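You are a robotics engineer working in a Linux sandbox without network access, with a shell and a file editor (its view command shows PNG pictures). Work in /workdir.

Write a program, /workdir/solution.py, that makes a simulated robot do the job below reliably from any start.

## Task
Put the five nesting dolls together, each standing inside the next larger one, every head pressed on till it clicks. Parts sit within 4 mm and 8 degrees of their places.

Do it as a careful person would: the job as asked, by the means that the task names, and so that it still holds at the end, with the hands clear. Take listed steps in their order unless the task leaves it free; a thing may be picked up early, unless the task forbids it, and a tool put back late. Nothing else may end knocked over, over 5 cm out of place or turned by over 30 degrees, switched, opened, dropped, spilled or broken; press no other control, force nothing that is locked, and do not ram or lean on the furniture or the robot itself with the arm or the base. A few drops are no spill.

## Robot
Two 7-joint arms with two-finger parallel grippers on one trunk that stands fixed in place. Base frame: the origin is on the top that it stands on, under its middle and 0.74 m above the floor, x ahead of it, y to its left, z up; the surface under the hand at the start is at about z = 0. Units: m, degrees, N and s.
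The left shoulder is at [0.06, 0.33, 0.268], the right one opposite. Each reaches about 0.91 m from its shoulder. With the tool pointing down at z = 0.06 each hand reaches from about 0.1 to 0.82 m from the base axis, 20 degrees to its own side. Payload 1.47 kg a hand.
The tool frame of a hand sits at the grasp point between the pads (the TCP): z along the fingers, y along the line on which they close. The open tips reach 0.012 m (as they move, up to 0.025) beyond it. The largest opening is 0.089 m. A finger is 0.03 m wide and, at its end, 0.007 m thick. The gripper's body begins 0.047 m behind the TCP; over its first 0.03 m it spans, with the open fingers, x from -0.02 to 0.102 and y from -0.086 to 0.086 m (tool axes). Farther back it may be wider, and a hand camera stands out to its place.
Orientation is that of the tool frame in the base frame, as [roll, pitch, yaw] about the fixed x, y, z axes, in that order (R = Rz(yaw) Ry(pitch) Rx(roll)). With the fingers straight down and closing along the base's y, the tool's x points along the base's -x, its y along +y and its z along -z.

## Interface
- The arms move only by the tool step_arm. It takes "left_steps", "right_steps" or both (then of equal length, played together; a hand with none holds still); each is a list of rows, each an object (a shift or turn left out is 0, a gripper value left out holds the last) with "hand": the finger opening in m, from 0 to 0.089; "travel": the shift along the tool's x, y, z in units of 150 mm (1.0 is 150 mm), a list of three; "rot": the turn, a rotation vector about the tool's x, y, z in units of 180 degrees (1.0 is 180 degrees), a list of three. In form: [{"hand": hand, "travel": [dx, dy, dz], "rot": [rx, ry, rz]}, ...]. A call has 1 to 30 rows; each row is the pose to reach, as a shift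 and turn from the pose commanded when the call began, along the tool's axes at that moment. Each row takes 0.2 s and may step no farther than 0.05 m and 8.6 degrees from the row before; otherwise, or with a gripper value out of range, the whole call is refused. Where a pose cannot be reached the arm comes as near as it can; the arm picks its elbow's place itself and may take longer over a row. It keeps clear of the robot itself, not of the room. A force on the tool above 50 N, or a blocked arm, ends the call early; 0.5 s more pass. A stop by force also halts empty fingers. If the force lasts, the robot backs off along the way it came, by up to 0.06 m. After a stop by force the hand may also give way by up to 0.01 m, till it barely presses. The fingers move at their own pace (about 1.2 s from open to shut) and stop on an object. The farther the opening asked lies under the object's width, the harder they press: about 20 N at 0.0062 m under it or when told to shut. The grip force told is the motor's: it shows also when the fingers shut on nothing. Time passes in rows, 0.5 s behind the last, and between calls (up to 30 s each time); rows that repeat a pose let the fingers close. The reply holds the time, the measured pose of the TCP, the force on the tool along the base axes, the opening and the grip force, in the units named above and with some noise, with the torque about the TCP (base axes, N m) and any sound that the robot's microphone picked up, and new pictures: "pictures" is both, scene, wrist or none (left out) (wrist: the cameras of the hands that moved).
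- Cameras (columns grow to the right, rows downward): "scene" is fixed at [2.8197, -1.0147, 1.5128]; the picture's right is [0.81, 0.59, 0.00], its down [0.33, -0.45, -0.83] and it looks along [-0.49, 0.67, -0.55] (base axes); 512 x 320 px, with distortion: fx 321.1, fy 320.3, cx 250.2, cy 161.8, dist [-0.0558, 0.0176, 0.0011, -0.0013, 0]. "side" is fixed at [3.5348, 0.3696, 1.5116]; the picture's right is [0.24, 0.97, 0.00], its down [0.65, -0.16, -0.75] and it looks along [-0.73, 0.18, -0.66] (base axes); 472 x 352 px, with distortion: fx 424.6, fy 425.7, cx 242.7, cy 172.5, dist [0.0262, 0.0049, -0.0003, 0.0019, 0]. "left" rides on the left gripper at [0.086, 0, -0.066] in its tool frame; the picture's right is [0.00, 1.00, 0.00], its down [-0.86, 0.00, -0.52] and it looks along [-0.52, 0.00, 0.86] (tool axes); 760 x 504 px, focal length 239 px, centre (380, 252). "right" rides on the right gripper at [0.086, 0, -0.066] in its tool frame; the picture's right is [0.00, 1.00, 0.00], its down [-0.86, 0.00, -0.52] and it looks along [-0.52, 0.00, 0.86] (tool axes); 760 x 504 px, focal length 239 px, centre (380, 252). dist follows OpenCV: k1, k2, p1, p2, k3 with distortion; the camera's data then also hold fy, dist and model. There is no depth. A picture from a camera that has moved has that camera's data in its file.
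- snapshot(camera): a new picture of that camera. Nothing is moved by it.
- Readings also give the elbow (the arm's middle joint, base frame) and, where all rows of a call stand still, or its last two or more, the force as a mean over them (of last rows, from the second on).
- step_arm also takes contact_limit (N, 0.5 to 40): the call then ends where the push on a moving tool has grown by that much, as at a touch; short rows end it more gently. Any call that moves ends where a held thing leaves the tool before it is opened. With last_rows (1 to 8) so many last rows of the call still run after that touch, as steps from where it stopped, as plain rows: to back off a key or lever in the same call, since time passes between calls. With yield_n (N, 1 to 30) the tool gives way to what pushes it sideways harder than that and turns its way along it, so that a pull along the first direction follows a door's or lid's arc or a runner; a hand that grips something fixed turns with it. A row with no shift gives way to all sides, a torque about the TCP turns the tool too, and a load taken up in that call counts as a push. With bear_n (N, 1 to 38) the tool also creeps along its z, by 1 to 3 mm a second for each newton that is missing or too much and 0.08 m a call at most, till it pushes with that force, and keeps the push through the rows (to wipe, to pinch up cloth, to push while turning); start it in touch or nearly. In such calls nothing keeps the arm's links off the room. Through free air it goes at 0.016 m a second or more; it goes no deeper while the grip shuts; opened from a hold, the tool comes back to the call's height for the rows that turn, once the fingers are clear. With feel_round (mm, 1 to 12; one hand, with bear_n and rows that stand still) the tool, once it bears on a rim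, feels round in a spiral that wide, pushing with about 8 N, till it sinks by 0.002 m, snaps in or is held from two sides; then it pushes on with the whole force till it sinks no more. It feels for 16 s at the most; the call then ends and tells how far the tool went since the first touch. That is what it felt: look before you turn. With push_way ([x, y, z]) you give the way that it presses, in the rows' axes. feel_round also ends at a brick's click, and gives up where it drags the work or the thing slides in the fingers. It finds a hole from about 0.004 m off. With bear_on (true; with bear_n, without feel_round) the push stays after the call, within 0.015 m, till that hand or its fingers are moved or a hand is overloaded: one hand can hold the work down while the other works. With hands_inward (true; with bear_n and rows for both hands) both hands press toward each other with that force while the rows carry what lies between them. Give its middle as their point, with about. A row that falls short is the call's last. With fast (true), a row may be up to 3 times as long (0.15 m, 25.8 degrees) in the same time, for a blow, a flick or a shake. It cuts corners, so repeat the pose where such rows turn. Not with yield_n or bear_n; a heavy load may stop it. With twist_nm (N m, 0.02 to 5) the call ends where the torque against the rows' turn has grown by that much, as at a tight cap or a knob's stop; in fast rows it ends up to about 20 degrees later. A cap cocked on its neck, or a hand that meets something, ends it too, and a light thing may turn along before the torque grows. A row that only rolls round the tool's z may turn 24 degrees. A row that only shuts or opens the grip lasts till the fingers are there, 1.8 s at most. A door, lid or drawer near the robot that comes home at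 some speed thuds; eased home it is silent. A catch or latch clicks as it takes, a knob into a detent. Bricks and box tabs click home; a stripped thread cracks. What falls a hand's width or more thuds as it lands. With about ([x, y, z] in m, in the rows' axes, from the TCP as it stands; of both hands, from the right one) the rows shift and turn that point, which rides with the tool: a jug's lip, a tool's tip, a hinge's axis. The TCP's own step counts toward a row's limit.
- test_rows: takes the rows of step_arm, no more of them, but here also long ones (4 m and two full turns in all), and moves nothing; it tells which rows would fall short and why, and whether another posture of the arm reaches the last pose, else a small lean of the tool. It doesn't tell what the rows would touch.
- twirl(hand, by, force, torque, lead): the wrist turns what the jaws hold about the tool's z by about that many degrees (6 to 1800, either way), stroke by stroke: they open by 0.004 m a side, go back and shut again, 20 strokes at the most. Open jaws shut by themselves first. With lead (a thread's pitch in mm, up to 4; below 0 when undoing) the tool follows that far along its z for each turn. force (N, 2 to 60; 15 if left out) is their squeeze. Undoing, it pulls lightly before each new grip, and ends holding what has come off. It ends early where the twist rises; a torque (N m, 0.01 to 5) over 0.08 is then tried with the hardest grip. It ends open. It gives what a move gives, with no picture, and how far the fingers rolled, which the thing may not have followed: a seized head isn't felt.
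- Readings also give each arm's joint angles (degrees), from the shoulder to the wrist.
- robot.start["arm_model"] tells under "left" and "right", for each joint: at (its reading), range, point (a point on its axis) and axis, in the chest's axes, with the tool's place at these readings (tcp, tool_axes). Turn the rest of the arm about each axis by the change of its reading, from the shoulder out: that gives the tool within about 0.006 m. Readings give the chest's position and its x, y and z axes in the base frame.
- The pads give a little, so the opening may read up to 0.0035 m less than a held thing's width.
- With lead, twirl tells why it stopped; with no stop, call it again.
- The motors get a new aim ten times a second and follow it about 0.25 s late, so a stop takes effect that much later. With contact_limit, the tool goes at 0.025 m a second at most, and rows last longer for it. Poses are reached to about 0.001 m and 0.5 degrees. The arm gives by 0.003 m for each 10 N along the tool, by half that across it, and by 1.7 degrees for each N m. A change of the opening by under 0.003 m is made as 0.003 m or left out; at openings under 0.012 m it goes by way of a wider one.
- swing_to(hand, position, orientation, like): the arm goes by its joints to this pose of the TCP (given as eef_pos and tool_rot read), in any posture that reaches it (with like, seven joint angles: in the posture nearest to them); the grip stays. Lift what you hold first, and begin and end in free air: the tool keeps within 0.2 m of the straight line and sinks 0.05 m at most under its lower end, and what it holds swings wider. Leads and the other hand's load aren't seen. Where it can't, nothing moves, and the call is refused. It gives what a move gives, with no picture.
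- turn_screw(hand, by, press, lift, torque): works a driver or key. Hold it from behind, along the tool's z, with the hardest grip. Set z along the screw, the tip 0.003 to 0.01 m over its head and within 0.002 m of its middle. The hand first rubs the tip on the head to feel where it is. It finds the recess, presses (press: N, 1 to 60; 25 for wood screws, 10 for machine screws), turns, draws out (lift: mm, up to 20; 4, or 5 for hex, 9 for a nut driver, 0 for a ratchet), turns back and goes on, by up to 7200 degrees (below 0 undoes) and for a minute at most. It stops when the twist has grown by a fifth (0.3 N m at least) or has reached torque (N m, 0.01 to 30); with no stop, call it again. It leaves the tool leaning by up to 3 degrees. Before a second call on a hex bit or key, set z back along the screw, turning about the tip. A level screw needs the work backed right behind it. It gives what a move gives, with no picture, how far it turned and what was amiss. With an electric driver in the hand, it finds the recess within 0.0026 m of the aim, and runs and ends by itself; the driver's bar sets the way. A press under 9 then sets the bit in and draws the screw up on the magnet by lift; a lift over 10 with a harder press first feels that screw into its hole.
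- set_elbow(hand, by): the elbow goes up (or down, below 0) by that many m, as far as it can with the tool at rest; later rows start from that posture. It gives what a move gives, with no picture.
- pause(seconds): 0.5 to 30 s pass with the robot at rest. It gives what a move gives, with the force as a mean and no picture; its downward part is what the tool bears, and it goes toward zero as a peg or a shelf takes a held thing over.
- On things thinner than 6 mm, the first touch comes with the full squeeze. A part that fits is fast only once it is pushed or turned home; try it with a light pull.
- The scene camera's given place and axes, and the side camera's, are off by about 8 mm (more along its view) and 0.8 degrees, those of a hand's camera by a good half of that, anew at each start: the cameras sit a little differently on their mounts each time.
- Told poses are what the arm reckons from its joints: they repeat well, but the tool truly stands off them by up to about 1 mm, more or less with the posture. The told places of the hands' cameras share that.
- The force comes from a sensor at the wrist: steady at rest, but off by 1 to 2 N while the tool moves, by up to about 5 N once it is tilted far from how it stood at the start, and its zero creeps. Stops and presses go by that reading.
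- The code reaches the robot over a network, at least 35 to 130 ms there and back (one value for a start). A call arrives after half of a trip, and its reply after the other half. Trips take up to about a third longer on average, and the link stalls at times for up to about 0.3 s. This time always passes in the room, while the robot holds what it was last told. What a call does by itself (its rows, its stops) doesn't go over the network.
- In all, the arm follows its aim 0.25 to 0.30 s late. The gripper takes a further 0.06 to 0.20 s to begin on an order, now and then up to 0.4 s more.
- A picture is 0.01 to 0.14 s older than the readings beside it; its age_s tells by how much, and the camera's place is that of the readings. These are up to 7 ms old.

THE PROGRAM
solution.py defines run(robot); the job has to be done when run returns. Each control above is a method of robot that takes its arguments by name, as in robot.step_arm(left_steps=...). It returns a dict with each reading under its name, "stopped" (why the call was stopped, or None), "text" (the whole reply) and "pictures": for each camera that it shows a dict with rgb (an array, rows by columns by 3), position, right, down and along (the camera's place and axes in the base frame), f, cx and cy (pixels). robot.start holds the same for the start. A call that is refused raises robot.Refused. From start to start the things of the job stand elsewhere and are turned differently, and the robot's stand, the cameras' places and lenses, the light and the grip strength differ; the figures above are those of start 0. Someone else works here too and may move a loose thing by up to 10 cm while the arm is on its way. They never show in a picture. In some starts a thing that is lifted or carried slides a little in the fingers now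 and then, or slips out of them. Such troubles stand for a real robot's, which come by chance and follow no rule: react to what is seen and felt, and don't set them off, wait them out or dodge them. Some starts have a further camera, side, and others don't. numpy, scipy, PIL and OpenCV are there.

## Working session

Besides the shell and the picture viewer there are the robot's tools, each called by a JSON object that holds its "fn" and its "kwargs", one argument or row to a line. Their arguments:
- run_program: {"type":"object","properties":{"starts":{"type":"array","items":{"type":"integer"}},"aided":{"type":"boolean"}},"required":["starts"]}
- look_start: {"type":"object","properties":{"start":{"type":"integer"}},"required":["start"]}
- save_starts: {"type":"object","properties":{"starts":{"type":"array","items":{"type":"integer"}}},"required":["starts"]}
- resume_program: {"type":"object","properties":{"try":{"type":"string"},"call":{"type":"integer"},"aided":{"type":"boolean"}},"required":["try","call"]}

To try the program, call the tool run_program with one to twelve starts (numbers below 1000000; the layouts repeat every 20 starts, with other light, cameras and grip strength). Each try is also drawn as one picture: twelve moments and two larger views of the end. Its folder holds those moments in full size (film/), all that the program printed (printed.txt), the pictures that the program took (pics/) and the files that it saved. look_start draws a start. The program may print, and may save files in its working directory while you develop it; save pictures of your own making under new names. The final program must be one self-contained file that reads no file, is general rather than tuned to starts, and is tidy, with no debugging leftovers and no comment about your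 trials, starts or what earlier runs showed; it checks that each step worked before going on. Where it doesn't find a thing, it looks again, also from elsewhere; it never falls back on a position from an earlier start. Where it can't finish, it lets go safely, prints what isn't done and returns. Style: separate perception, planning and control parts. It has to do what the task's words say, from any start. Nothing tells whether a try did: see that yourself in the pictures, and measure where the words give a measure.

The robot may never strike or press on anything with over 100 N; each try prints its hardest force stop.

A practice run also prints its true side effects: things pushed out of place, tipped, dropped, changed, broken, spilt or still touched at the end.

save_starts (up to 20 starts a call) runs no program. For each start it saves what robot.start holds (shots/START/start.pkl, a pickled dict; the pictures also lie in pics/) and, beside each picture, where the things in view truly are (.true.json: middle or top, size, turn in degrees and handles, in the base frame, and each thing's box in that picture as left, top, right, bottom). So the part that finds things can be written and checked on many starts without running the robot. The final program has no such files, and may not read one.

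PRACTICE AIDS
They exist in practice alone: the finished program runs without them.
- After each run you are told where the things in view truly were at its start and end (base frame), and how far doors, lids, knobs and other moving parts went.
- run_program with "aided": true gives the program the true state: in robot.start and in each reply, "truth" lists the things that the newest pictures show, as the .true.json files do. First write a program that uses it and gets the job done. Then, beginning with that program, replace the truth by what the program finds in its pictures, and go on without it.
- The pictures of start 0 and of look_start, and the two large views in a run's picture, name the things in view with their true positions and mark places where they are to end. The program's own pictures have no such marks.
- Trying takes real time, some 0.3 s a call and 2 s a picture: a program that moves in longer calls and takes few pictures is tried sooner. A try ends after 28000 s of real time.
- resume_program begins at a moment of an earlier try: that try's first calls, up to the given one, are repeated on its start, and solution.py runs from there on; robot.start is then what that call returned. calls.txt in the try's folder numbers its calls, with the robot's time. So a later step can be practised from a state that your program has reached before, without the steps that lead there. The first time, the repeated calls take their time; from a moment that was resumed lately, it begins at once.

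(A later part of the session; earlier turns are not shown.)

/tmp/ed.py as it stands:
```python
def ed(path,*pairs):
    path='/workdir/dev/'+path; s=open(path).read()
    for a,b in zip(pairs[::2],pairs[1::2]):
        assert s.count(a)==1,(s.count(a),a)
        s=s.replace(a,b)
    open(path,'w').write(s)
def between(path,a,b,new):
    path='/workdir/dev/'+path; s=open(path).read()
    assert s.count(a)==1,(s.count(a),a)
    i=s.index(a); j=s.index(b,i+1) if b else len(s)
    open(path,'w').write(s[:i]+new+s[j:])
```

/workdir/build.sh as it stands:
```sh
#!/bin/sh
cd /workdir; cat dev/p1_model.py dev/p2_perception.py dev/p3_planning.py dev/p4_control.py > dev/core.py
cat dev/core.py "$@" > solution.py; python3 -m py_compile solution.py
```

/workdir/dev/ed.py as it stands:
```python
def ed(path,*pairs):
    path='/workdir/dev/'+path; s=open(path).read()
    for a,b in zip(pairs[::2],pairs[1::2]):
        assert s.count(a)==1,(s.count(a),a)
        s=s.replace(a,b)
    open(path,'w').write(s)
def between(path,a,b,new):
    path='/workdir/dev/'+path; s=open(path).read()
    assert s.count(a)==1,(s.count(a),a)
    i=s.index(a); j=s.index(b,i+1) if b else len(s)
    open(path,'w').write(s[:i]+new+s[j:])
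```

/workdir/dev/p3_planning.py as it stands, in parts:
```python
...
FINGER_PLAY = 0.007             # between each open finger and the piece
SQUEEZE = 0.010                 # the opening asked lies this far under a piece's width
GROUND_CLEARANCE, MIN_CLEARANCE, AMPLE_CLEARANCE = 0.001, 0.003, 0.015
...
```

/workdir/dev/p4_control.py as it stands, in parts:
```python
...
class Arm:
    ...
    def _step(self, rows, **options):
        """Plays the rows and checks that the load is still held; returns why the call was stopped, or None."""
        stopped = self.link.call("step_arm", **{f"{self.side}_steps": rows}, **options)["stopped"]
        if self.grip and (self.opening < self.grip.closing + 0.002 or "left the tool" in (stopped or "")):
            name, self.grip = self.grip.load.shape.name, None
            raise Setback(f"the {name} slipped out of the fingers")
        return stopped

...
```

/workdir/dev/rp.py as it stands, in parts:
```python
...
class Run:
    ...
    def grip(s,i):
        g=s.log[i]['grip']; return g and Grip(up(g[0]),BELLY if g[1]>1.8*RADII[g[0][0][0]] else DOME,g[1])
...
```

```bash
cd /workdir && ./lg 031_start80 30 125; grep "snap" runs/031_start80/log.txt runs/028_start80/log.txt | cut -c1-130
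```

```text
#30 survey []#4
#30 find_all -> missing []#0 board <[358.3 -80.1 7. ] h135 l0>
 orange doll[403.7 -18. 27.4] t14.3 (err[-1.3 -0. 1.4] T0)
#30 use right
#30 inspect yellow skirt
#36 find_one -> yellow skirt[405.5 -16.8 19.4] t0.0 (err[-0.5 0.2 -0.6] T0)
#36 find_one -> orange doll[404. -17.5 26.3] t0.8 (err[-1. 0.5 0.3] T0)
#38 inspect yellow head
#44 find_one -> yellow head[438.8 8.2 11.3] t109.1 (err[-0.2 0.2 0.3] T108)
#44 relocate yellow head
#44 use right
#44 inspect yellow head
#44 use right
#44 inspect yellow skirt
#50 find_one -> yellow skirt[405.6 -16.8 19.4] t0.0 (err[-0.4 0.2 -0.6] T0)
#52 pick yellow skirt[405.6 -16.8 19.4] t0.0 (err[-0.4 0.2 -0.6] T0) grip(p0 foot[0. 0. 34.5]) <[405.6 -16.8 41.3] h45 l0>
#59 put_down []#20
#63 check_load -> grip(p0 foot[-0.1 0.1 34.7]) yellow skirt[342. -64.7 31.9] t0.5 (err[-0. 0.3 -0.1] T1)
#65 release
#67 use right
#67 inspect yellow skirt
#73 find_one -> yellow skirt[342.3 -64.2 19.2] t0.0 (err[-0.7 -0.2 -0.8] T0)
#73 find_one -> orange doll[341.3 -65.1 25.9] t5.2 (err[-0.7 0.9 -0.1] T0)
#75 inspect yellow head
#81 find_one -> yellow head[438.8 7.9 11.3] t108.7 (err[-0.2 -0.1 0.3] T108)
#81 relocate yellow head
#81 use right
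#81 inspect yellow head
#83 pick yellow head[438.8 7.9 11.3] t108.7 (err[-0.2 -0.1 0.3] T108) grip(p120 foot[-25.5 0. 10.4]) <[444.2 -1.2 30.5] h-80 l16>
#90 put_down []#19
#94 check_load -> grip(p120 foot[-26.7 0. 10. ]) yellow head[406. -14.6 29.5] t105.8 (err[2. -2.6 1.5] T105)
#96 t361.0 [0.4148, -0.0218, 0.0395] F [-0.4, 0.2, 0.3] w 0.0198 19.0 stopped in row 6 (right hand): the force on the tool changed by as much as was asked; the [] [79, 22, -34, 128, -2, 33, 94]
#96 release
#98 use right
#98 inspect yellow skirt
#104 find_one -> yellow skirt[342.5 -64.4 19.3] t0.0 (err[-0.5 -0.4 -0.7] T0)
#104 find_one -> orange doll[341.5 -65.2 26.1] t6.3 (err[-0.5 0.8 0.1] T0)
#106 inspect yellow head
#112 find_one -> yellow head[404.4 -13.1 18.3] t106.9 (err[-0.6 -0.1 0.3] T107)
#112 relocate yellow head
#112 use right
#112 inspect yellow head
#114 pick yellow head[404.4 -13.1 18.3] t106.9 (err[-0.6 -0.1 0.3] T107) grip(p95 foot[-25.6 0. 20. ]) <[416.1 -23.9 36.6] h-43 l12>
#120 put_down []#24
#124 check_load -> grip(p96 foot[-28.9 0.2 18.8]) yellow head[405.8 -13.3 35.8] t30.6 (err[-0.2 -0.3 -0.2] T32)
runs/031_start80/log.txt:#157      t442.6 [0.3435, -0.0628, 0.0652] F [0.5, 0.4, 1.5] w 0.0198 20.1 stopped in row 16 (right hand)
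runs/031_start80/log.txt:#225      t536.9 [0.1702, 0.171, 0.0726] F [0.1, 0.6, 1.4] w 0.0277 22.1 stopped in row 18 (right hand): 
runs/031_start80/log.txt:#291      t632.1 [0.5161, -0.23, 0.0955] F [1.0, -0.3, 0.2] w 0.035 21.7 stopped in row 19 (right hand): 
runs/031_start80/log.txt:#356      t720.7 [0.4249, -0.1138, 0.115] F [0.6, 1.1, 1.0] w 0.0429 22.6 stopped in row 18 (right hand):
runs/028_start80/log.txt:#119      t184.7 [0.4054, -0.0163, 0.0656] F [0.8, 0.3, 1.6] w 0.0201 22.6 stopped in row 18 (right hand)
runs/028_start80/log.txt:#310      t449.8 [0.1697, 0.1719, 0.0722] F [0.3, 0.5, 1.6] w 0.027 23.1 stopped in row 20 (right hand): 
runs/028_start80/log.txt:#418      t599.3 [0.5162, -0.2288, 0.0964] F [0.8, -0.5, 1.0] w 0.035 22.8 stopped in row 19 (right hand)
runs/028_start80/log.txt:#483      t690.1 [0.4241, -0.1142, 0.1149] F [0.6, 0.2, 0.6] w 0.0429 22.6 stopped in row 18 (right hand)
```

```bash
cd /workdir && cat > /tmp/x.py <<'EOF'
from ed import ed
ed('p3_planning.py', 'SQUEEZE = 0.010 ', 'SQUEEZE = 0.012 ')
ed('p4_control.py', 'self.grip.closing + 0.002 or', 'self.grip.closing + 0.004 or')
EOF
./py /tmp/x.py; ./build.sh dev/p9_debug.py
```

```text
(no output)
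```

{"fn": "run_program", "kwargs": {
  "starts": [7,3303,4404,6606,807277,553023,886686,331681,442802,997807],
  "aided": true
}}

```text
start 7: the program ran to its end; ended at 562 s after 394 calls; force stops 0; side effects: none; picture: runs/032_start7/film.png
truly, at the start (base frame, m): red doll skirt middle [0.316, 0.049, 0.036], turned -17.0 degrees; blue doll skirt middle [0.395, -0.15, 0.029], turned 32.0 degrees; green doll skirt middle [0.202, 0.224, 0.024], turned -100.0 degrees; yellow doll skirt middle [0.261, -0.004, 0.02], turned -156.0 degrees; orange baby doll middle [0.302, 0.174, 0.009], turned 138.0 degrees; yellow doll head middle [0.439, -0.033, 0.021], turned -133.0 degrees; green doll head middle [0.339, -0.096, 0.027], turned 10.0 degrees; blue doll head middle [0.198, 0.076, 0.034], turned 67.0 degrees; red doll head middle [0.06, 0.191, 0.036], turned -126.0 degrees; brown work board middle [0.286, -0.011, 0.004], turned 135.0 degrees
truly, at the end (base frame, m): red doll skirt middle [0.316, 0.049, 0.036], turned -20.0 degrees; blue doll skirt middle [0.317, 0.05, 0.033], turned 60.0 degrees; green doll skirt middle [0.317, 0.051, 0.032], turned -119.0 degrees; yellow doll skirt middle [0.316, 0.05, 0.032], turned -160.0 degrees; orange baby doll middle [0.317, 0.051, 0.038], turned -93.0 degrees; yellow doll head middle [0.316, 0.05, 0.053], turned -121.0 degrees; green doll head middle [0.317, 0.051, 0.064], turned 22.0 degrees; blue doll head middle [0.317, 0.05, 0.078], turned 42.0 degrees; red doll head middle [0.316, 0.049, 0.095], turned -163.0 degrees; brown work board middle [0.286, -0.011, 0.004], turned 135.0 degrees
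Looking again: the red head slipped out of the fingers.
All five dolls are nested and every head has clicked on.

start 3303: the program ran to its end; ended at 472 s after 322 calls; force stops 0; side effects: none; picture: runs/032_start3303/film.png
truly, at the start (base frame, m): red doll skirt middle [0.337, -0.015, 0.036], turned -67.0 degrees; blue doll skirt middle [0.413, -0.168, 0.029], turned -114.0 degrees; green doll skirt middle [0.093, 0.14, 0.017], turned 91.0 degrees; yellow doll skirt middle [0.33, 0.114, 0.016], turned 85.0 degrees; orange baby doll middle [0.38, -0.061, 0.022], turned 130.0 degrees; yellow doll head middle [0.36, -0.129, 0.021], turned 41.0 degrees; green doll head middle [0.505, -0.062, 0.025], turned -49.0 degrees; blue doll head middle [0.242, 0.086, 0.034], turned -90.0 degrees; red doll head middle [0.138, 0.053, 0.043], turned 120.0 degrees; brown work board middle [0.322, -0.046, 0.004], turned 135.0 degrees
truly, at the end (base frame, m): red doll skirt middle [0.338, -0.015, 0.036], turned -67.0 degrees; blue doll skirt middle [0.338, -0.015, 0.033], turned -99.0 degrees; green doll skirt middle [0.338, -0.014, 0.032], turned 78.0 degrees; yellow doll skirt middle [0.339, -0.015, 0.032], turned 84.0 degrees; orange baby doll middle [0.338, -0.015, 0.038], turned -131.0 degrees; yellow doll head middle [0.339, -0.015, 0.053], turned 103.0 degrees; green doll head middle [0.338, -0.014, 0.064], turned -32.0 degrees; blue doll head middle [0.338, -0.015, 0.078], turned -105.0 degrees; red doll head middle [0.338, -0.015, 0.095], turned 120.0 degrees; brown work board middle [0.322, -0.046, 0.004], turned 135.0 degrees
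All five dolls are nested and every head has clicked on.

start 4404: the program ran to its end; ended at 677 s after 448 calls; force stops 0; side effects: none; picture: runs/032_start4404/film.png
truly, at the start (base frame, m): red doll skirt middle [0.321, 0.013, 0.036], turned 79.0 degrees; blue doll skirt middle [0.491, -0.301, 0.029], turned 135.0 degrees; green doll skirt middle [0.348, 0.216, 0.017], turned 155.0 degrees; yellow doll skirt middle [0.467, -0.146, 0.02], turned -77.0 degrees; orange baby doll middle [0.383, -0.045, 0.022], turned 169.0 degrees; yellow doll head middle [0.594, -0.28, 0.019], turned 22.0 degrees; green doll head middle [0.592, -0.151, 0.026], turned 133.0 degrees; blue doll head middle [0.279, -0.074, 0.034], turned 145.0 degrees; red doll head middle [0.119, 0.006, 0.036], turned 145.0 degrees; brown work board middle [0.392, -0.117, 0.004], turned 135.0 degrees
truly, at the end (base frame, m): red doll skirt middle [0.321, 0.013, 0.036], turned 79.0 degrees; blue doll skirt middle [0.321, 0.013, 0.033], turned -164.0 degrees; green doll skirt middle [0.321, 0.014, 0.032], turned 155.0 degrees; yellow doll skirt middle [0.321, 0.014, 0.032], turned -48.0 degrees; orange baby doll middle [0.322, 0.014, 0.038], turned -175.0 degrees; yellow doll head middle [0.321, 0.014, 0.053], turned 76.0 degrees; green doll head middle [0.321, 0.014, 0.064], turned -25.0 degrees; blue doll head middle [0.321, 0.013, 0.078], turned 161.0 degrees; red doll head middle [0.321, 0.013, 0.095], turned 174.0 degrees; brown work board middle [0.392, -0.117, 0.004], turned 135.0 degrees
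Looking again: the green head slipped out of the fingers.
Looking again: the green head slipped out of the fingers.
Looking again: the green head slipped out of the fingers.
All five dolls are nested and every head has clicked on.

start 6606: the program ran to its end; ended at 515 s after 366 calls; force stops 0; side effects: none; picture: runs/032_start6606/film.png
truly, at the start (base frame, m): red doll skirt middle [0.412, -0.1, 0.036], turned 7.0 degrees; blue doll skirt middle [0.456, -0.336, 0.029], turned 135.0 degrees; green doll skirt middle [0.259, 0.071, 0.024], turned 171.0 degrees; yellow doll skirt middle [0.601, -0.204, 0.014], turned -40.0 degrees; orange baby doll middle [0.286, -0.016, 0.022], turned -39.0 degrees; yellow doll head middle [0.552, -0.287, 0.021], turned 119.0 degrees; green doll head middle [0.329, 0.021, 0.027], turned 121.0 degrees; blue doll head middle [0.244, -0.11, 0.034], turned 145.0 degrees; red doll head middle [0.13, 0.011, 0.039], turned -127.0 degrees; brown work board middle [0.357, -0.152, 0.004], turned 135.0 degrees
truly, at the end (base frame, m): red doll skirt middle [0.412, -0.099, 0.036], turned 7.0 degrees; blue doll skirt middle [0.413, -0.1, 0.033], turned 166.0 degrees; green doll skirt middle [0.413, -0.1, 0.032], turned 142.0 degrees; yellow doll skirt middle [0.413, -0.099, 0.032], turned -44.0 degrees; orange baby doll middle [0.413, -0.098, 0.038], turned -69.0 degrees; yellow doll head middle [0.413, -0.099, 0.053], turned 151.0 degrees; green doll head middle [0.413, -0.1, 0.064], turned 94.0 degrees; blue doll head middle [0.413, -0.1, 0.078], turned 134.0 degrees; red doll head middle [0.412, -0.099, 0.095], turned -111.0 degrees; brown work board middle [0.357, -0.152, 0.004], turned 135.0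 degrees
Looking again: the orange doll slipped out of the fingers.
All five dolls are nested and every head has clicked on.

start 807277: the program ran to its end; ended at 691 s after 486 calls; force stops 0; side effects: none; picture: runs/032_start807277/film.png
truly, at the start (base frame, m): red doll skirt middle [0.322, -0.054, 0.036], turned 175.0 degrees; blue doll skirt middle [0.136, -0.174, 0.029], turned 148.0 degrees; green doll skirt middle [0.471, 0.21, 0.017], turned 99.0 degrees; yellow doll skirt middle [0.255, -0.131, 0.02], turned -140.0 degrees; orange baby doll middle [0.364, -0.119, 0.022], turned 10.0 degrees; green doll head middle [0.274, -0.196, 0.027], turned -168.0 degrees; blue doll head middle [0.442, 0.039, 0.034], turned 171.0 degrees; red doll head middle [0.555, 0.014, 0.039], turned -112.0 degrees; brown work board middle [0.308, -0.039, 0.004], turned 45.0 degrees
truly, at the end (base frame, m): red doll skirt middle [0.322, -0.054, 0.036], turned 178.0 degrees; green doll skirt middle [0.324, -0.056, 0.032], turned 57.0 degrees; green doll head middle [0.324, -0.056, 0.064], turned -169.0 degrees; blue doll head middle [0.323, -0.056, 0.078], turned 138.0 degrees; red doll head middle [0.322, -0.054, 0.095], turned -137.0 degrees; brown work board middle [0.308, -0.039, 0.004], turned 45.0 degrees
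Looking again: the yellow doll slipped out of the fingers.
Looking again: the fingers touched something on their way to the yellow doll.
Looking again: the yellow doll doesn't sit in the fingers as it should.
All five dolls are nested and every head has clicked on.

start 553023: the program ran to its end; ended at 578 s after 392 calls; force stops 0; side effects: none; picture: runs/032_start553023/film.png
truly, at the start (base frame, m): red doll skirt middle [0.337, -0.015, 0.036], turned -67.0 degrees; blue doll skirt middle [0.413, -0.168, 0.029], turned -114.0 degrees; green doll skirt middle [0.093, 0.14, 0.017], turned 91.0 degrees; yellow doll skirt middle [0.33, 0.114, 0.016], turned 85.0 degrees; orange baby doll middle [0.38, -0.061, 0.022], turned 130.0 degrees; yellow doll head middle [0.36, -0.129, 0.021], turned 41.0 degrees; green doll head middle [0.505, -0.062, 0.025], turned -49.0 degrees; blue doll head middle [0.242, 0.086, 0.034], turned -90.0 degrees; red doll head middle [0.138, 0.053, 0.043], turned 120.0 degrees; brown work board middle [0.322, -0.046, 0.004], turned 135.0 degrees
truly, at the end (base frame, m): red doll skirt middle [0.338, -0.015, 0.036], turned -67.0 degrees; blue doll skirt middle [0.338, -0.015, 0.033], turned -99.0 degrees; green doll skirt middle [0.338, -0.015, 0.032], turned 76.0 degrees; yellow doll skirt middle [0.338, -0.016, 0.032], turned 83.0 degrees; orange baby doll middle [0.338, -0.016, 0.038], turned 176.0 degrees; yellow doll head middle [0.338, -0.016, 0.053], turned 104.0 degrees; green doll head middle [0.338, -0.015, 0.064], turned -31.0 degrees; blue doll head middle [0.338, -0.015, 0.078], turned -90.0 degrees; red doll head middle [0.338, -0.015, 0.095], turned 120.0 degrees; brown work board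 middle [0.322, -0.046, 0.004], turned 135.0 degrees
Looking again: the orange doll slipped out of the fingers.
All five dolls are nested and every head has clicked on.

start 886686: the program ran to its end; ended at 472 s after 331 calls; force stops 0; side effects: none; picture: runs/032_start886686/film.png
truly, at the start (base frame, m): red doll skirt middle [0.412, -0.1, 0.036], turned 7.0 degrees; blue doll skirt middle [0.456, -0.336, 0.029], turned 135.0 degrees; green doll skirt middle [0.259, 0.071, 0.024], turned 171.0 degrees; yellow doll skirt middle [0.601, -0.204, 0.014], turned -40.0 degrees; orange baby doll middle [0.286, -0.016, 0.022], turned -39.0 degrees; yellow doll head middle [0.551, -0.287, 0.021], turned 119.0 degrees; green doll head middle [0.329, 0.02, 0.027], turned 121.0 degrees; blue doll head middle [0.244, -0.11, 0.034], turned 145.0 degrees; red doll head middle [0.13, 0.011, 0.039], turned -127.0 degrees; brown work board middle [0.357, -0.152, 0.004], turned 135.0 degrees
truly, at the end (base frame, m): red doll skirt middle [0.412, -0.1, 0.036], turned 10.0 degrees; blue doll skirt middle [0.412, -0.1, 0.033], turned 169.0 degrees; green doll skirt middle [0.411, -0.1, 0.032], turned 145.0 degrees; yellow doll skirt middle [0.411, -0.101, 0.032], turned -41.0 degrees; orange baby doll middle [0.41, -0.1, 0.038], turned -71.0 degrees; yellow doll head middle [0.411, -0.101, 0.053], turned 154.0 degrees; green doll head middle [0.411, -0.1, 0.064], turned 96.0 degrees; blue doll head middle [0.412, -0.1, 0.078], turned 138.0 degrees; red doll head middle [0.412, -0.1, 0.095], turned -107.0 degrees; brown work board middle [0.357, -0.152, 0.004], turned 135.0 degrees
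All five dolls are nested and every head has clicked on.

start 331681: the program ran to its end; ended at 548 s after 374 calls; force stops 0; side effects: none; picture: runs/032_start331681/film.png
truly, at the start (base frame, m): red doll skirt middle [0.478, -0.033, 0.034], turned -18.0 degrees; blue doll skirt middle [0.577, -0.263, 0.029], turned -99.0 degrees; green doll skirt middle [0.289, 0.123, 0.024], turned -47.0 degrees; yellow doll skirt middle [0.406, -0.156, 0.02], turned -158.0 degrees; orange baby doll middle [0.528, -0.103, 0.022], turned -112.0 degrees; yellow doll head middle [0.642, -0.195, 0.018], turned -135.0 degrees; green doll head middle [0.477, -0.202, 0.027], turned -155.0 degrees; blue doll head middle [0.293, -0.047, 0.034], turned -87.0 degrees; red doll head middle [0.133, 0.096, 0.036], turned 53.0 degrees; brown work board middle [0.392, -0.117, 0.004], turned 135.0 degrees
truly, at the end (base frame, m): red doll skirt middle [0.444, -0.063, 0.036], turned -17.0 degrees; blue doll skirt middle [0.444, -0.063, 0.033], turned -69.0 degrees; green doll skirt middle [0.443, -0.063, 0.032], turned -74.0 degrees; yellow doll skirt middle [0.442, -0.063, 0.032], turned -155.0 degrees; orange baby doll middle [0.442, -0.063, 0.038], turned -102.0 degrees; yellow doll head middle [0.442, -0.063, 0.053], turned -114.0 degrees; green doll head middle [0.443, -0.063, 0.064], turned -137.0 degrees; blue doll head middle [0.444, -0.063, 0.078], turned -103.0 degrees; red doll head middle [0.444, -0.063, 0.095], turned 9.0 degrees; brown work board middle [0.392, -0.117, 0.004], turned 135.0 degrees
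All five dolls are nested and every head has clicked on.

start 442802: the program ran to its end; ended at 428 s after 302 calls; force stops 0; side effects: none; picture: runs/032_start442802/film.png
truly, at the start (base frame, m): red doll skirt middle [0.365, -0.115, 0.036], turned 8.0 degrees; blue doll skirt middle [0.431, -0.228, 0.029], turned -135.0 degrees; green doll skirt middle [0.134, -0.014, 0.024], turned 111.0 degrees; yellow doll skirt middle [0.265, 0.003, 0.02], turned 35.0 degrees; orange baby doll middle [0.274, -0.085, 0.022], turned 129.0 degrees; yellow doll head middle [0.416, -0.063, 0.021], turned 64.0 degrees; green doll head middle [0.557, -0.219, 0.027], turned -147.0 degrees; blue doll head middle [0.228, -0.048, 0.034], turned 65.0 degrees; red doll head middle [0.277, 0.11, 0.04], turned 61.0 degrees; brown work board middle [0.322, -0.117, 0.004], turned 135.0 degrees
truly, at the end (base frame, m): red doll skirt middle [0.365, -0.114, 0.036], turned 9.0 degrees; blue doll skirt middle [0.365, -0.114, 0.033], turned -119.0 degrees; green doll skirt middle [0.365, -0.114, 0.032], turned 127.0 degrees; yellow doll skirt middle [0.364, -0.114, 0.032], turned 6.0 degrees; orange baby doll middle [0.365, -0.115, 0.038], turned 106.0 degrees; yellow doll head middle [0.364, -0.114, 0.053], turned 66.0 degrees; green doll head middle [0.365, -0.114, 0.064], turned -133.0 degrees; blue doll head middle [0.365, -0.114, 0.078], turned 36.0 degrees; red doll head middle [0.365, -0.114, 0.095], turned 38.0 degrees; brown work board middle [0.322, -0.117, 0.004], turned 135.0 degrees
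All five dolls are nested and every head has clicked on.

start 997807: the program ran to its end; ended at 658 s after 470 calls; force stops 0; side effects: none; picture: runs/032_start997807/film.png
truly, at the start (base frame, m): red doll skirt middle [0.316, 0.049, 0.036], turned -17.0 degrees; blue doll skirt middle [0.395, -0.15, 0.029], turned 32.0 degrees; green doll skirt middle [0.202, 0.224, 0.024], turned -100.0 degrees; yellow doll skirt middle [0.261, -0.004, 0.02], turned -156.0 degrees; orange baby doll middle [0.302, 0.174, 0.009], turned 138.0 degrees; yellow doll head middle [0.439, -0.033, 0.021], turned -133.0 degrees; green doll head middle [0.339, -0.095, 0.027], turned 10.0 degrees; blue doll head middle [0.198, 0.076, 0.034], turned 67.0 degrees; red doll head middle [0.06, 0.191, 0.036], turned -126.0 degrees; brown work board middle [0.286, -0.011, 0.004], turned 135.0 degrees
truly, at the end (base frame, m): red doll skirt middle [0.343, -0.024, 0.036], turned -21.0 degrees; blue doll skirt middle [0.343, -0.024, 0.033], turned 48.0 degrees; green doll skirt middle [0.342, -0.023, 0.032], turned -128.0 degrees; yellow doll skirt middle [0.341, -0.023, 0.032], turned -169.0 degrees; orange baby doll middle [0.34, -0.024, 0.038], turned -119.0 degrees; yellow doll head middle [0.341, -0.023, 0.053], turned -130.0 degrees; green doll head middle [0.342, -0.023, 0.064], turned -2.0 degrees; blue doll head middle [0.343, -0.024, 0.078], turned 33.0 degrees; red doll head middle [0.343, -0.024, 0.095], turned 145.0 degrees; brown work board middle [0.286, -0.011, 0.004], turned 135.0 degrees
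Looking again: the blue head slipped out of the fingers.
All five dolls are nested and every head has clicked on.
```

```bash
cd /workdir; ./build.sh; for r in 7 4404 6606 553023 997807; do echo "== $r"; grep -B2 -A6 "slipped" runs/032_start$r/log.txt | sed 's/  */ /g' | cut -c1-170; done; echo; grep -n "!!" runs/032_start807277/log.txt; grep -h "snap" runs/032_start7/log.txt runs/023_start7/log.txt | cut -c1-90
```

```text
== 7
#336 put_down []#19
#339 t482.6 [0.1543, 0.1163, 0.091] F [0.2, 0.0, 0.1] w 0.0293 0.0 stopped in row 11 (right hand): the held thing left the tool; the commanded pose is now th [] [20, 7, 5
!! Looking again: the red head slipped out of the fingers.
#339 recover
#344 survey
#353 find_all -> missing []#0 board <[286.1 -9.2 7. ] h135 l0>
 red skirt[315.9 49.2 35.5] t0.0 (err[-0.1 0.2 -0.5] T0)
 red head[112.1 155.1 43. ] t0.0 (err[-0.9 0.1 -0. ] T0)
 blue doll[317.7 51.3 58.1] t3.4 (err[-0.1 0.5 -0.3] T0)
== 4404
#150 press_on green skirt
#153 t235.3 [0.498, -0.1117, 0.0711] F [0.4, -0.3, -0.2] w 0.0148 0.1 stopped in row 9 (right hand): the held thing left the tool; the commanded pose is now the [] [62, 3
!! Looking again: the green head slipped out of the fingers.
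#153 recover
#158 survey
#167 find_all -> missing []#0 board <[ 392.9 -116.1 7. ] h135 l0>
 red skirt[321.2 12.3 35.6] t0.0 (err[ 0.2 -0.7 -0.4] T0)
 red head[119.3 6.3 35.8] t3.3 (err[ 0.3 0.3 -0.2] T0)
 blue skirt[ 491. -300.9 29. ] t0.0 (err[0. 0.1 0. ] T0)
--
#189 press_on green skirt
#192 t294.3 [0.3919, 0.0563, 0.0693] F [0.4, 0.0, 0.0] w 0.0151 0.1 stopped in row 16 (right hand): the held thing left the tool; the commanded pose is now th [] [44, 20,
!! Looking again: the green head slipped out of the fingers.
#192 recover
#197 survey
#206 find_all -> missing []#0 board <[ 392.9 -116.1 7. ] h135 l0>
 red skirt[321.3 12.1 35.6] t0.0 (err[ 0.3 -0.9 -0.4] T0)
 red head[119.4 6.1 35.9] t2.7 (err[ 0.4 0.1 -0.1] T0)
 blue skirt[ 491.1 -300.6 29.1] t0.0 (err[0.1 0.4 0.1] T0)
--
#259 press_on green skirt
#262 t401.2 [0.3601, 0.1621, 0.1016] F [0.5, -0.3, 0.3] w 0.0148 0.0 stopped in row 16 (right hand): the held thing left the tool; the commanded pose is now th [] [77, 30
!! Looking again: the green head slipped out of the fingers.
#262 recover
#267 survey
#276 find_all -> missing []#0 board <[ 392.8 -116.3 7. ] h135 l0>
 red skirt[321. 12.3 35.4] t0.0 (err[-0. -0.7 -0.6] T0)
 red head[118.6 6.2 35.4] t3.0 (err[-0.4 0.2 -0.6] T0)
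 blue skirt[ 491. -301.3 28.8] t0.0 (err[-0. -0.3 -0.2] T0)
== 6606
#79 stand_in yellow skirt
#82 t137.4 [0.4161, -0.217, 0.0648] F [0.3, 0.8, -0.1] w 0.0 19.2 stopped in row 15 (right hand): the held thing left the tool; the commanded pose is now th [] [-16, 0, 3
!! Looking again: the orange doll slipped out of the fingers.
#82 recover
#87 survey
#96 find_all -> missing []#0 board <[ 357.5 -151.5 7. ] h135 l0>
 red skirt[ 411.7 -100. 35.2] t0.0 (err[-0.3 0. -0.8] T0)
 red head[128.7 11. 38.8] t9.7 (err[-1.3 0. -0.2] T8)
 blue skirt[ 455.5 -336.3 28.5] t0.0 (err[-0.5 -0.3 -0.5] T0)
== 553023
#75 stand_in yellow skirt
#78 t135.2 [0.3805, 0.0566, 0.0641] F [0.2, -0.1, 0.1] w 0.0 22.7 stopped in row 12 (right hand): the held thing left the tool; the commanded pose is now th [] [79, 22, -
!! Looking again: the orange doll slipped out of the fingers.
#78 recover
#83 survey
#92 find_all -> missing []#0 board <[321.9 -44.9 7. ] h135 l0>
 red skirt[337. -15. 35.3] t0.0 (err[-0. -0. -0.7] T0)
 red head[136.8 52.8 42.5] t0.0 (err[-1.2 -0.2 -0.5] T0)
 blue skirt[ 412.6 -168.3 28.7] t0.0 (err[-0.4 -0.3 -0.3] T0)
== 997807
#317 press_on blue skirt
#320 t453.1 [0.2247, -0.0144, 0.0789] F [-1.6, -0.7, 0.2] w 0.022 0.0 stopped in row 9 (right hand): the held thing left the tool; the commanded pose is now the [] [21, -
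!! Looking again: the blue head slipped out of the fingers.
#320 recover
#325 survey
#334 find_all -> missing []#0 board <[287.8 -9.6 7. ] h135 l0>
 red skirt[342.9 -24. 35.2] t0.0 (err[-0.1 -0. -0.8] T0)
 red head[ 59.8 191.7 35.4] t0.0 (err[-0.2 0.7 -0.6] T0)
 blue skirt[ 394.5 -149.9 29.1] t0.0 (err[-0.5 0.1 0.1] T0)

70:!! Looking again: the yellow doll slipped out of the fingers.
91:!! Looking again: the fingers touched something on their way to the yellow doll.
113:!! Looking again: the yellow doll doesn't sit in the fingers as it should.
220:!! All five dolls are nested and every head has clicked on.
#125      t199.2 [0.2617, -0.0023, 0.0657] F [0.0, 0.2, 1.7] w 0.02 28.2 stopped in row 18
#213      t310.9 [0.2433, 0.1526, 0.0793] F [0.1, 0.2, 1.0] w 0.0275 27.3 stopped in row 1
#279      t403.8 [0.3955, -0.15, 0.0974] F [0.5, -0.1, 0.5] w 0.0341 27.5 stopped in row 1
#383      t548.9 [0.3158, 0.0492, 0.116] F [-0.2, 0.1, 0.1] w 0.0416 28.4 stopped in row 1
#167      t273.5 [0.2615, -0.0021, 0.0649] F [0.4, -0.2, 1.8] w 0.0205 27.9 stopped in row
#256      t393.8 [0.243, 0.153, 0.0797] F [0.2, -0.1, 1.3] w 0.0275 27.6 stopped in row 18
#323      t487.9 [0.3945, -0.1499, 0.0963] F [-0.4, -0.2, 1.5] w 0.0348 27.6 stopped in ro
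#428      t640.5 [0.3159, 0.0497, 0.1166] F [-0.1, -0.8, 1.5] w 0.0411 27.3 stopped in row
```

```bash
cd /workdir && sed -n 66,140p runs/032_start807277/log.txt | grep -v "^        \(red\|blue\|green\)" | sed 's/  */ /g' | cut -c1-220
```

```text
#139 find_one -> yellow doll[ 256.2 -132.3 32.1] t0.0 (err[ 0.2 -0.3 1.2] T0)
#140 pick yellow doll[ 256.2 -132.3 32.1] t0.0 (err[ 0.2 -0.3 1.2] T0) grip(p0 foot[ 0. 0. 57.9]) <[ 256.2 -132.3 66. ] h-60 l0>
#146 stand_in green skirt
#149 t219.0 [0.2488, -0.0594, 0.0793] F [0.0, 0.1, 0.3] w 0.0077 0.1 stopped in row 6 (left hand): the held thing left the tool; the commanded pose is now the [] [55, 7, 8, 135, -1, 37, 11]
!! Looking again: the yellow doll slipped out of the fingers.
#149 recover
#154 survey
#163 find_all -> missing []#0 board <[308.5 -40.5 7. ] h45 l0>
 yellow doll[253.4 -69. 22.4] t65.0 (err[ 3.1 -20.7 4.7] T87)
#163 use left
#163 inspect green skirt
#169 find_one -> green skirt[471.4 209.7 17.3] t0.0 (err[ 0.4 -0.3 0.3] T0)
#171 inspect yellow doll
#177 find_one -> yellow doll[254.5 -68.8 20.9] t75.0 (err[ 3.2 -21.4 1.5] T87)
#177 relocate yellow doll
#177 use left
#177 inspect yellow doll
#179 pick yellow doll[254.5 -68.8 20.9] t75.0 (err[ 3.2 -21.4 1.5] T87) grip(p55 foot[-10.3 0. 28.9]) <[250.3 -66. 38. ] h-75 l23>
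#185 t268.7 [0.2497, -0.0666, 0.0394] F [-0.1, 0.8, 1.4] w 0.0429 0.1 stopped in row 10 (left hand): the force on the tool changed by as much as was asked; the [] [63, 24, 7, 116, -18, 59, 8]
!! Looking again: the fingers touched something on their way to the yellow doll.
#186 recover
#191 survey
#200 find_all -> missing []#0 board <[308.6 -40.6 7. ] h45 l0>
 yellow doll[254.9 -69.3 23.9] t63.3 (err[ 3.9 -20.1 6.4] T86)
#200 use left
#200 inspect green skirt
#206 find_one -> green skirt[471.4 209.6 17. ] t0.0 (err[ 0.4 -0.4 -0. ] T0)
#208 inspect yellow doll
#214 find_one -> yellow doll[253.6 -69.8 23.6] t70.5 (err[ 1.5 -21.2 5. ] T86)
#214 relocate yellow doll
#214 use left
#214 inspect yellow doll
#216 pick yellow doll[253.6 -69.8 23.6] t70.5 (err[ 1.5 -21.2 5. ] T86) grip(p45 foot[-10.5 0. 31.3]) <[250.6 -70.5 39.1] h-78 l27>
#222 t321.8 [0.2504, -0.0711, 0.0395] F [0.0, 0.5, 0.8] w 0.0424 0.0 stopped in row 11 (left hand): the force on the tool changed by as much as was asked; the [] [61, 29, 10, 109, -20, 67, 6]
#223 put_down []#23
!! Looking again: the yellow doll doesn't sit in the fingers as it should.
#227 recover
#227 put_down []#19
#231 check_load -> grip(p35 foot[-8.8 0.1 34.2]) yellow doll[225.1 -51.8 43.3] t9.6 (err[ 0.2 -2.1 22.2] T156)
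#233 t335.4 [0.2259, -0.0411, 0.041] F [0.3, 0.1, 0.8] w 0.0285 28.1 stopped in row 6 (left hand): the force on the tool changed by as much as was asked; the c [] [41, 16, 2, 158, -51, -31, 6]
#233 release
#240 survey
#249 find_all -> missing []#0 board <[308.5 -40.5 7. ] h45 l0>
 yellow doll[224.2 -72.9 21.8] t86.5 (err[0.2 0.2 0.4] T86)
#249 use left
#249 inspect green skirt
#255 find_one -> green skirt[471.5 209.8 17.2] t0.0 (err[ 0.5 -0.2 0.2] T0)
#257 inspect yellow doll
#263 find_one -> yellow doll[224.4 -72.8 22.5] t87.1 (err[0.4 0.3 1. ] T86)
#263 relocate yellow doll
#263 use left
#263 inspect yellow doll
#265 pick yellow doll[224.4 -72.8 22.5] t87.1 (err[0.4 0.3 1. ] T86) grip(p35 foot[ 3.9 0. 31.3]) <[224.4 -69.7 37.4] h-90 l52>
#272 put_down []#19
#276 check_load -> grip(p35 foot[ 3.4 -0.1 31.9]) yellow doll[196.6 -70.1 43.8] t5.8 (err[-0.3 0.4 0.8] T4)
#278 release
#280 use left
```

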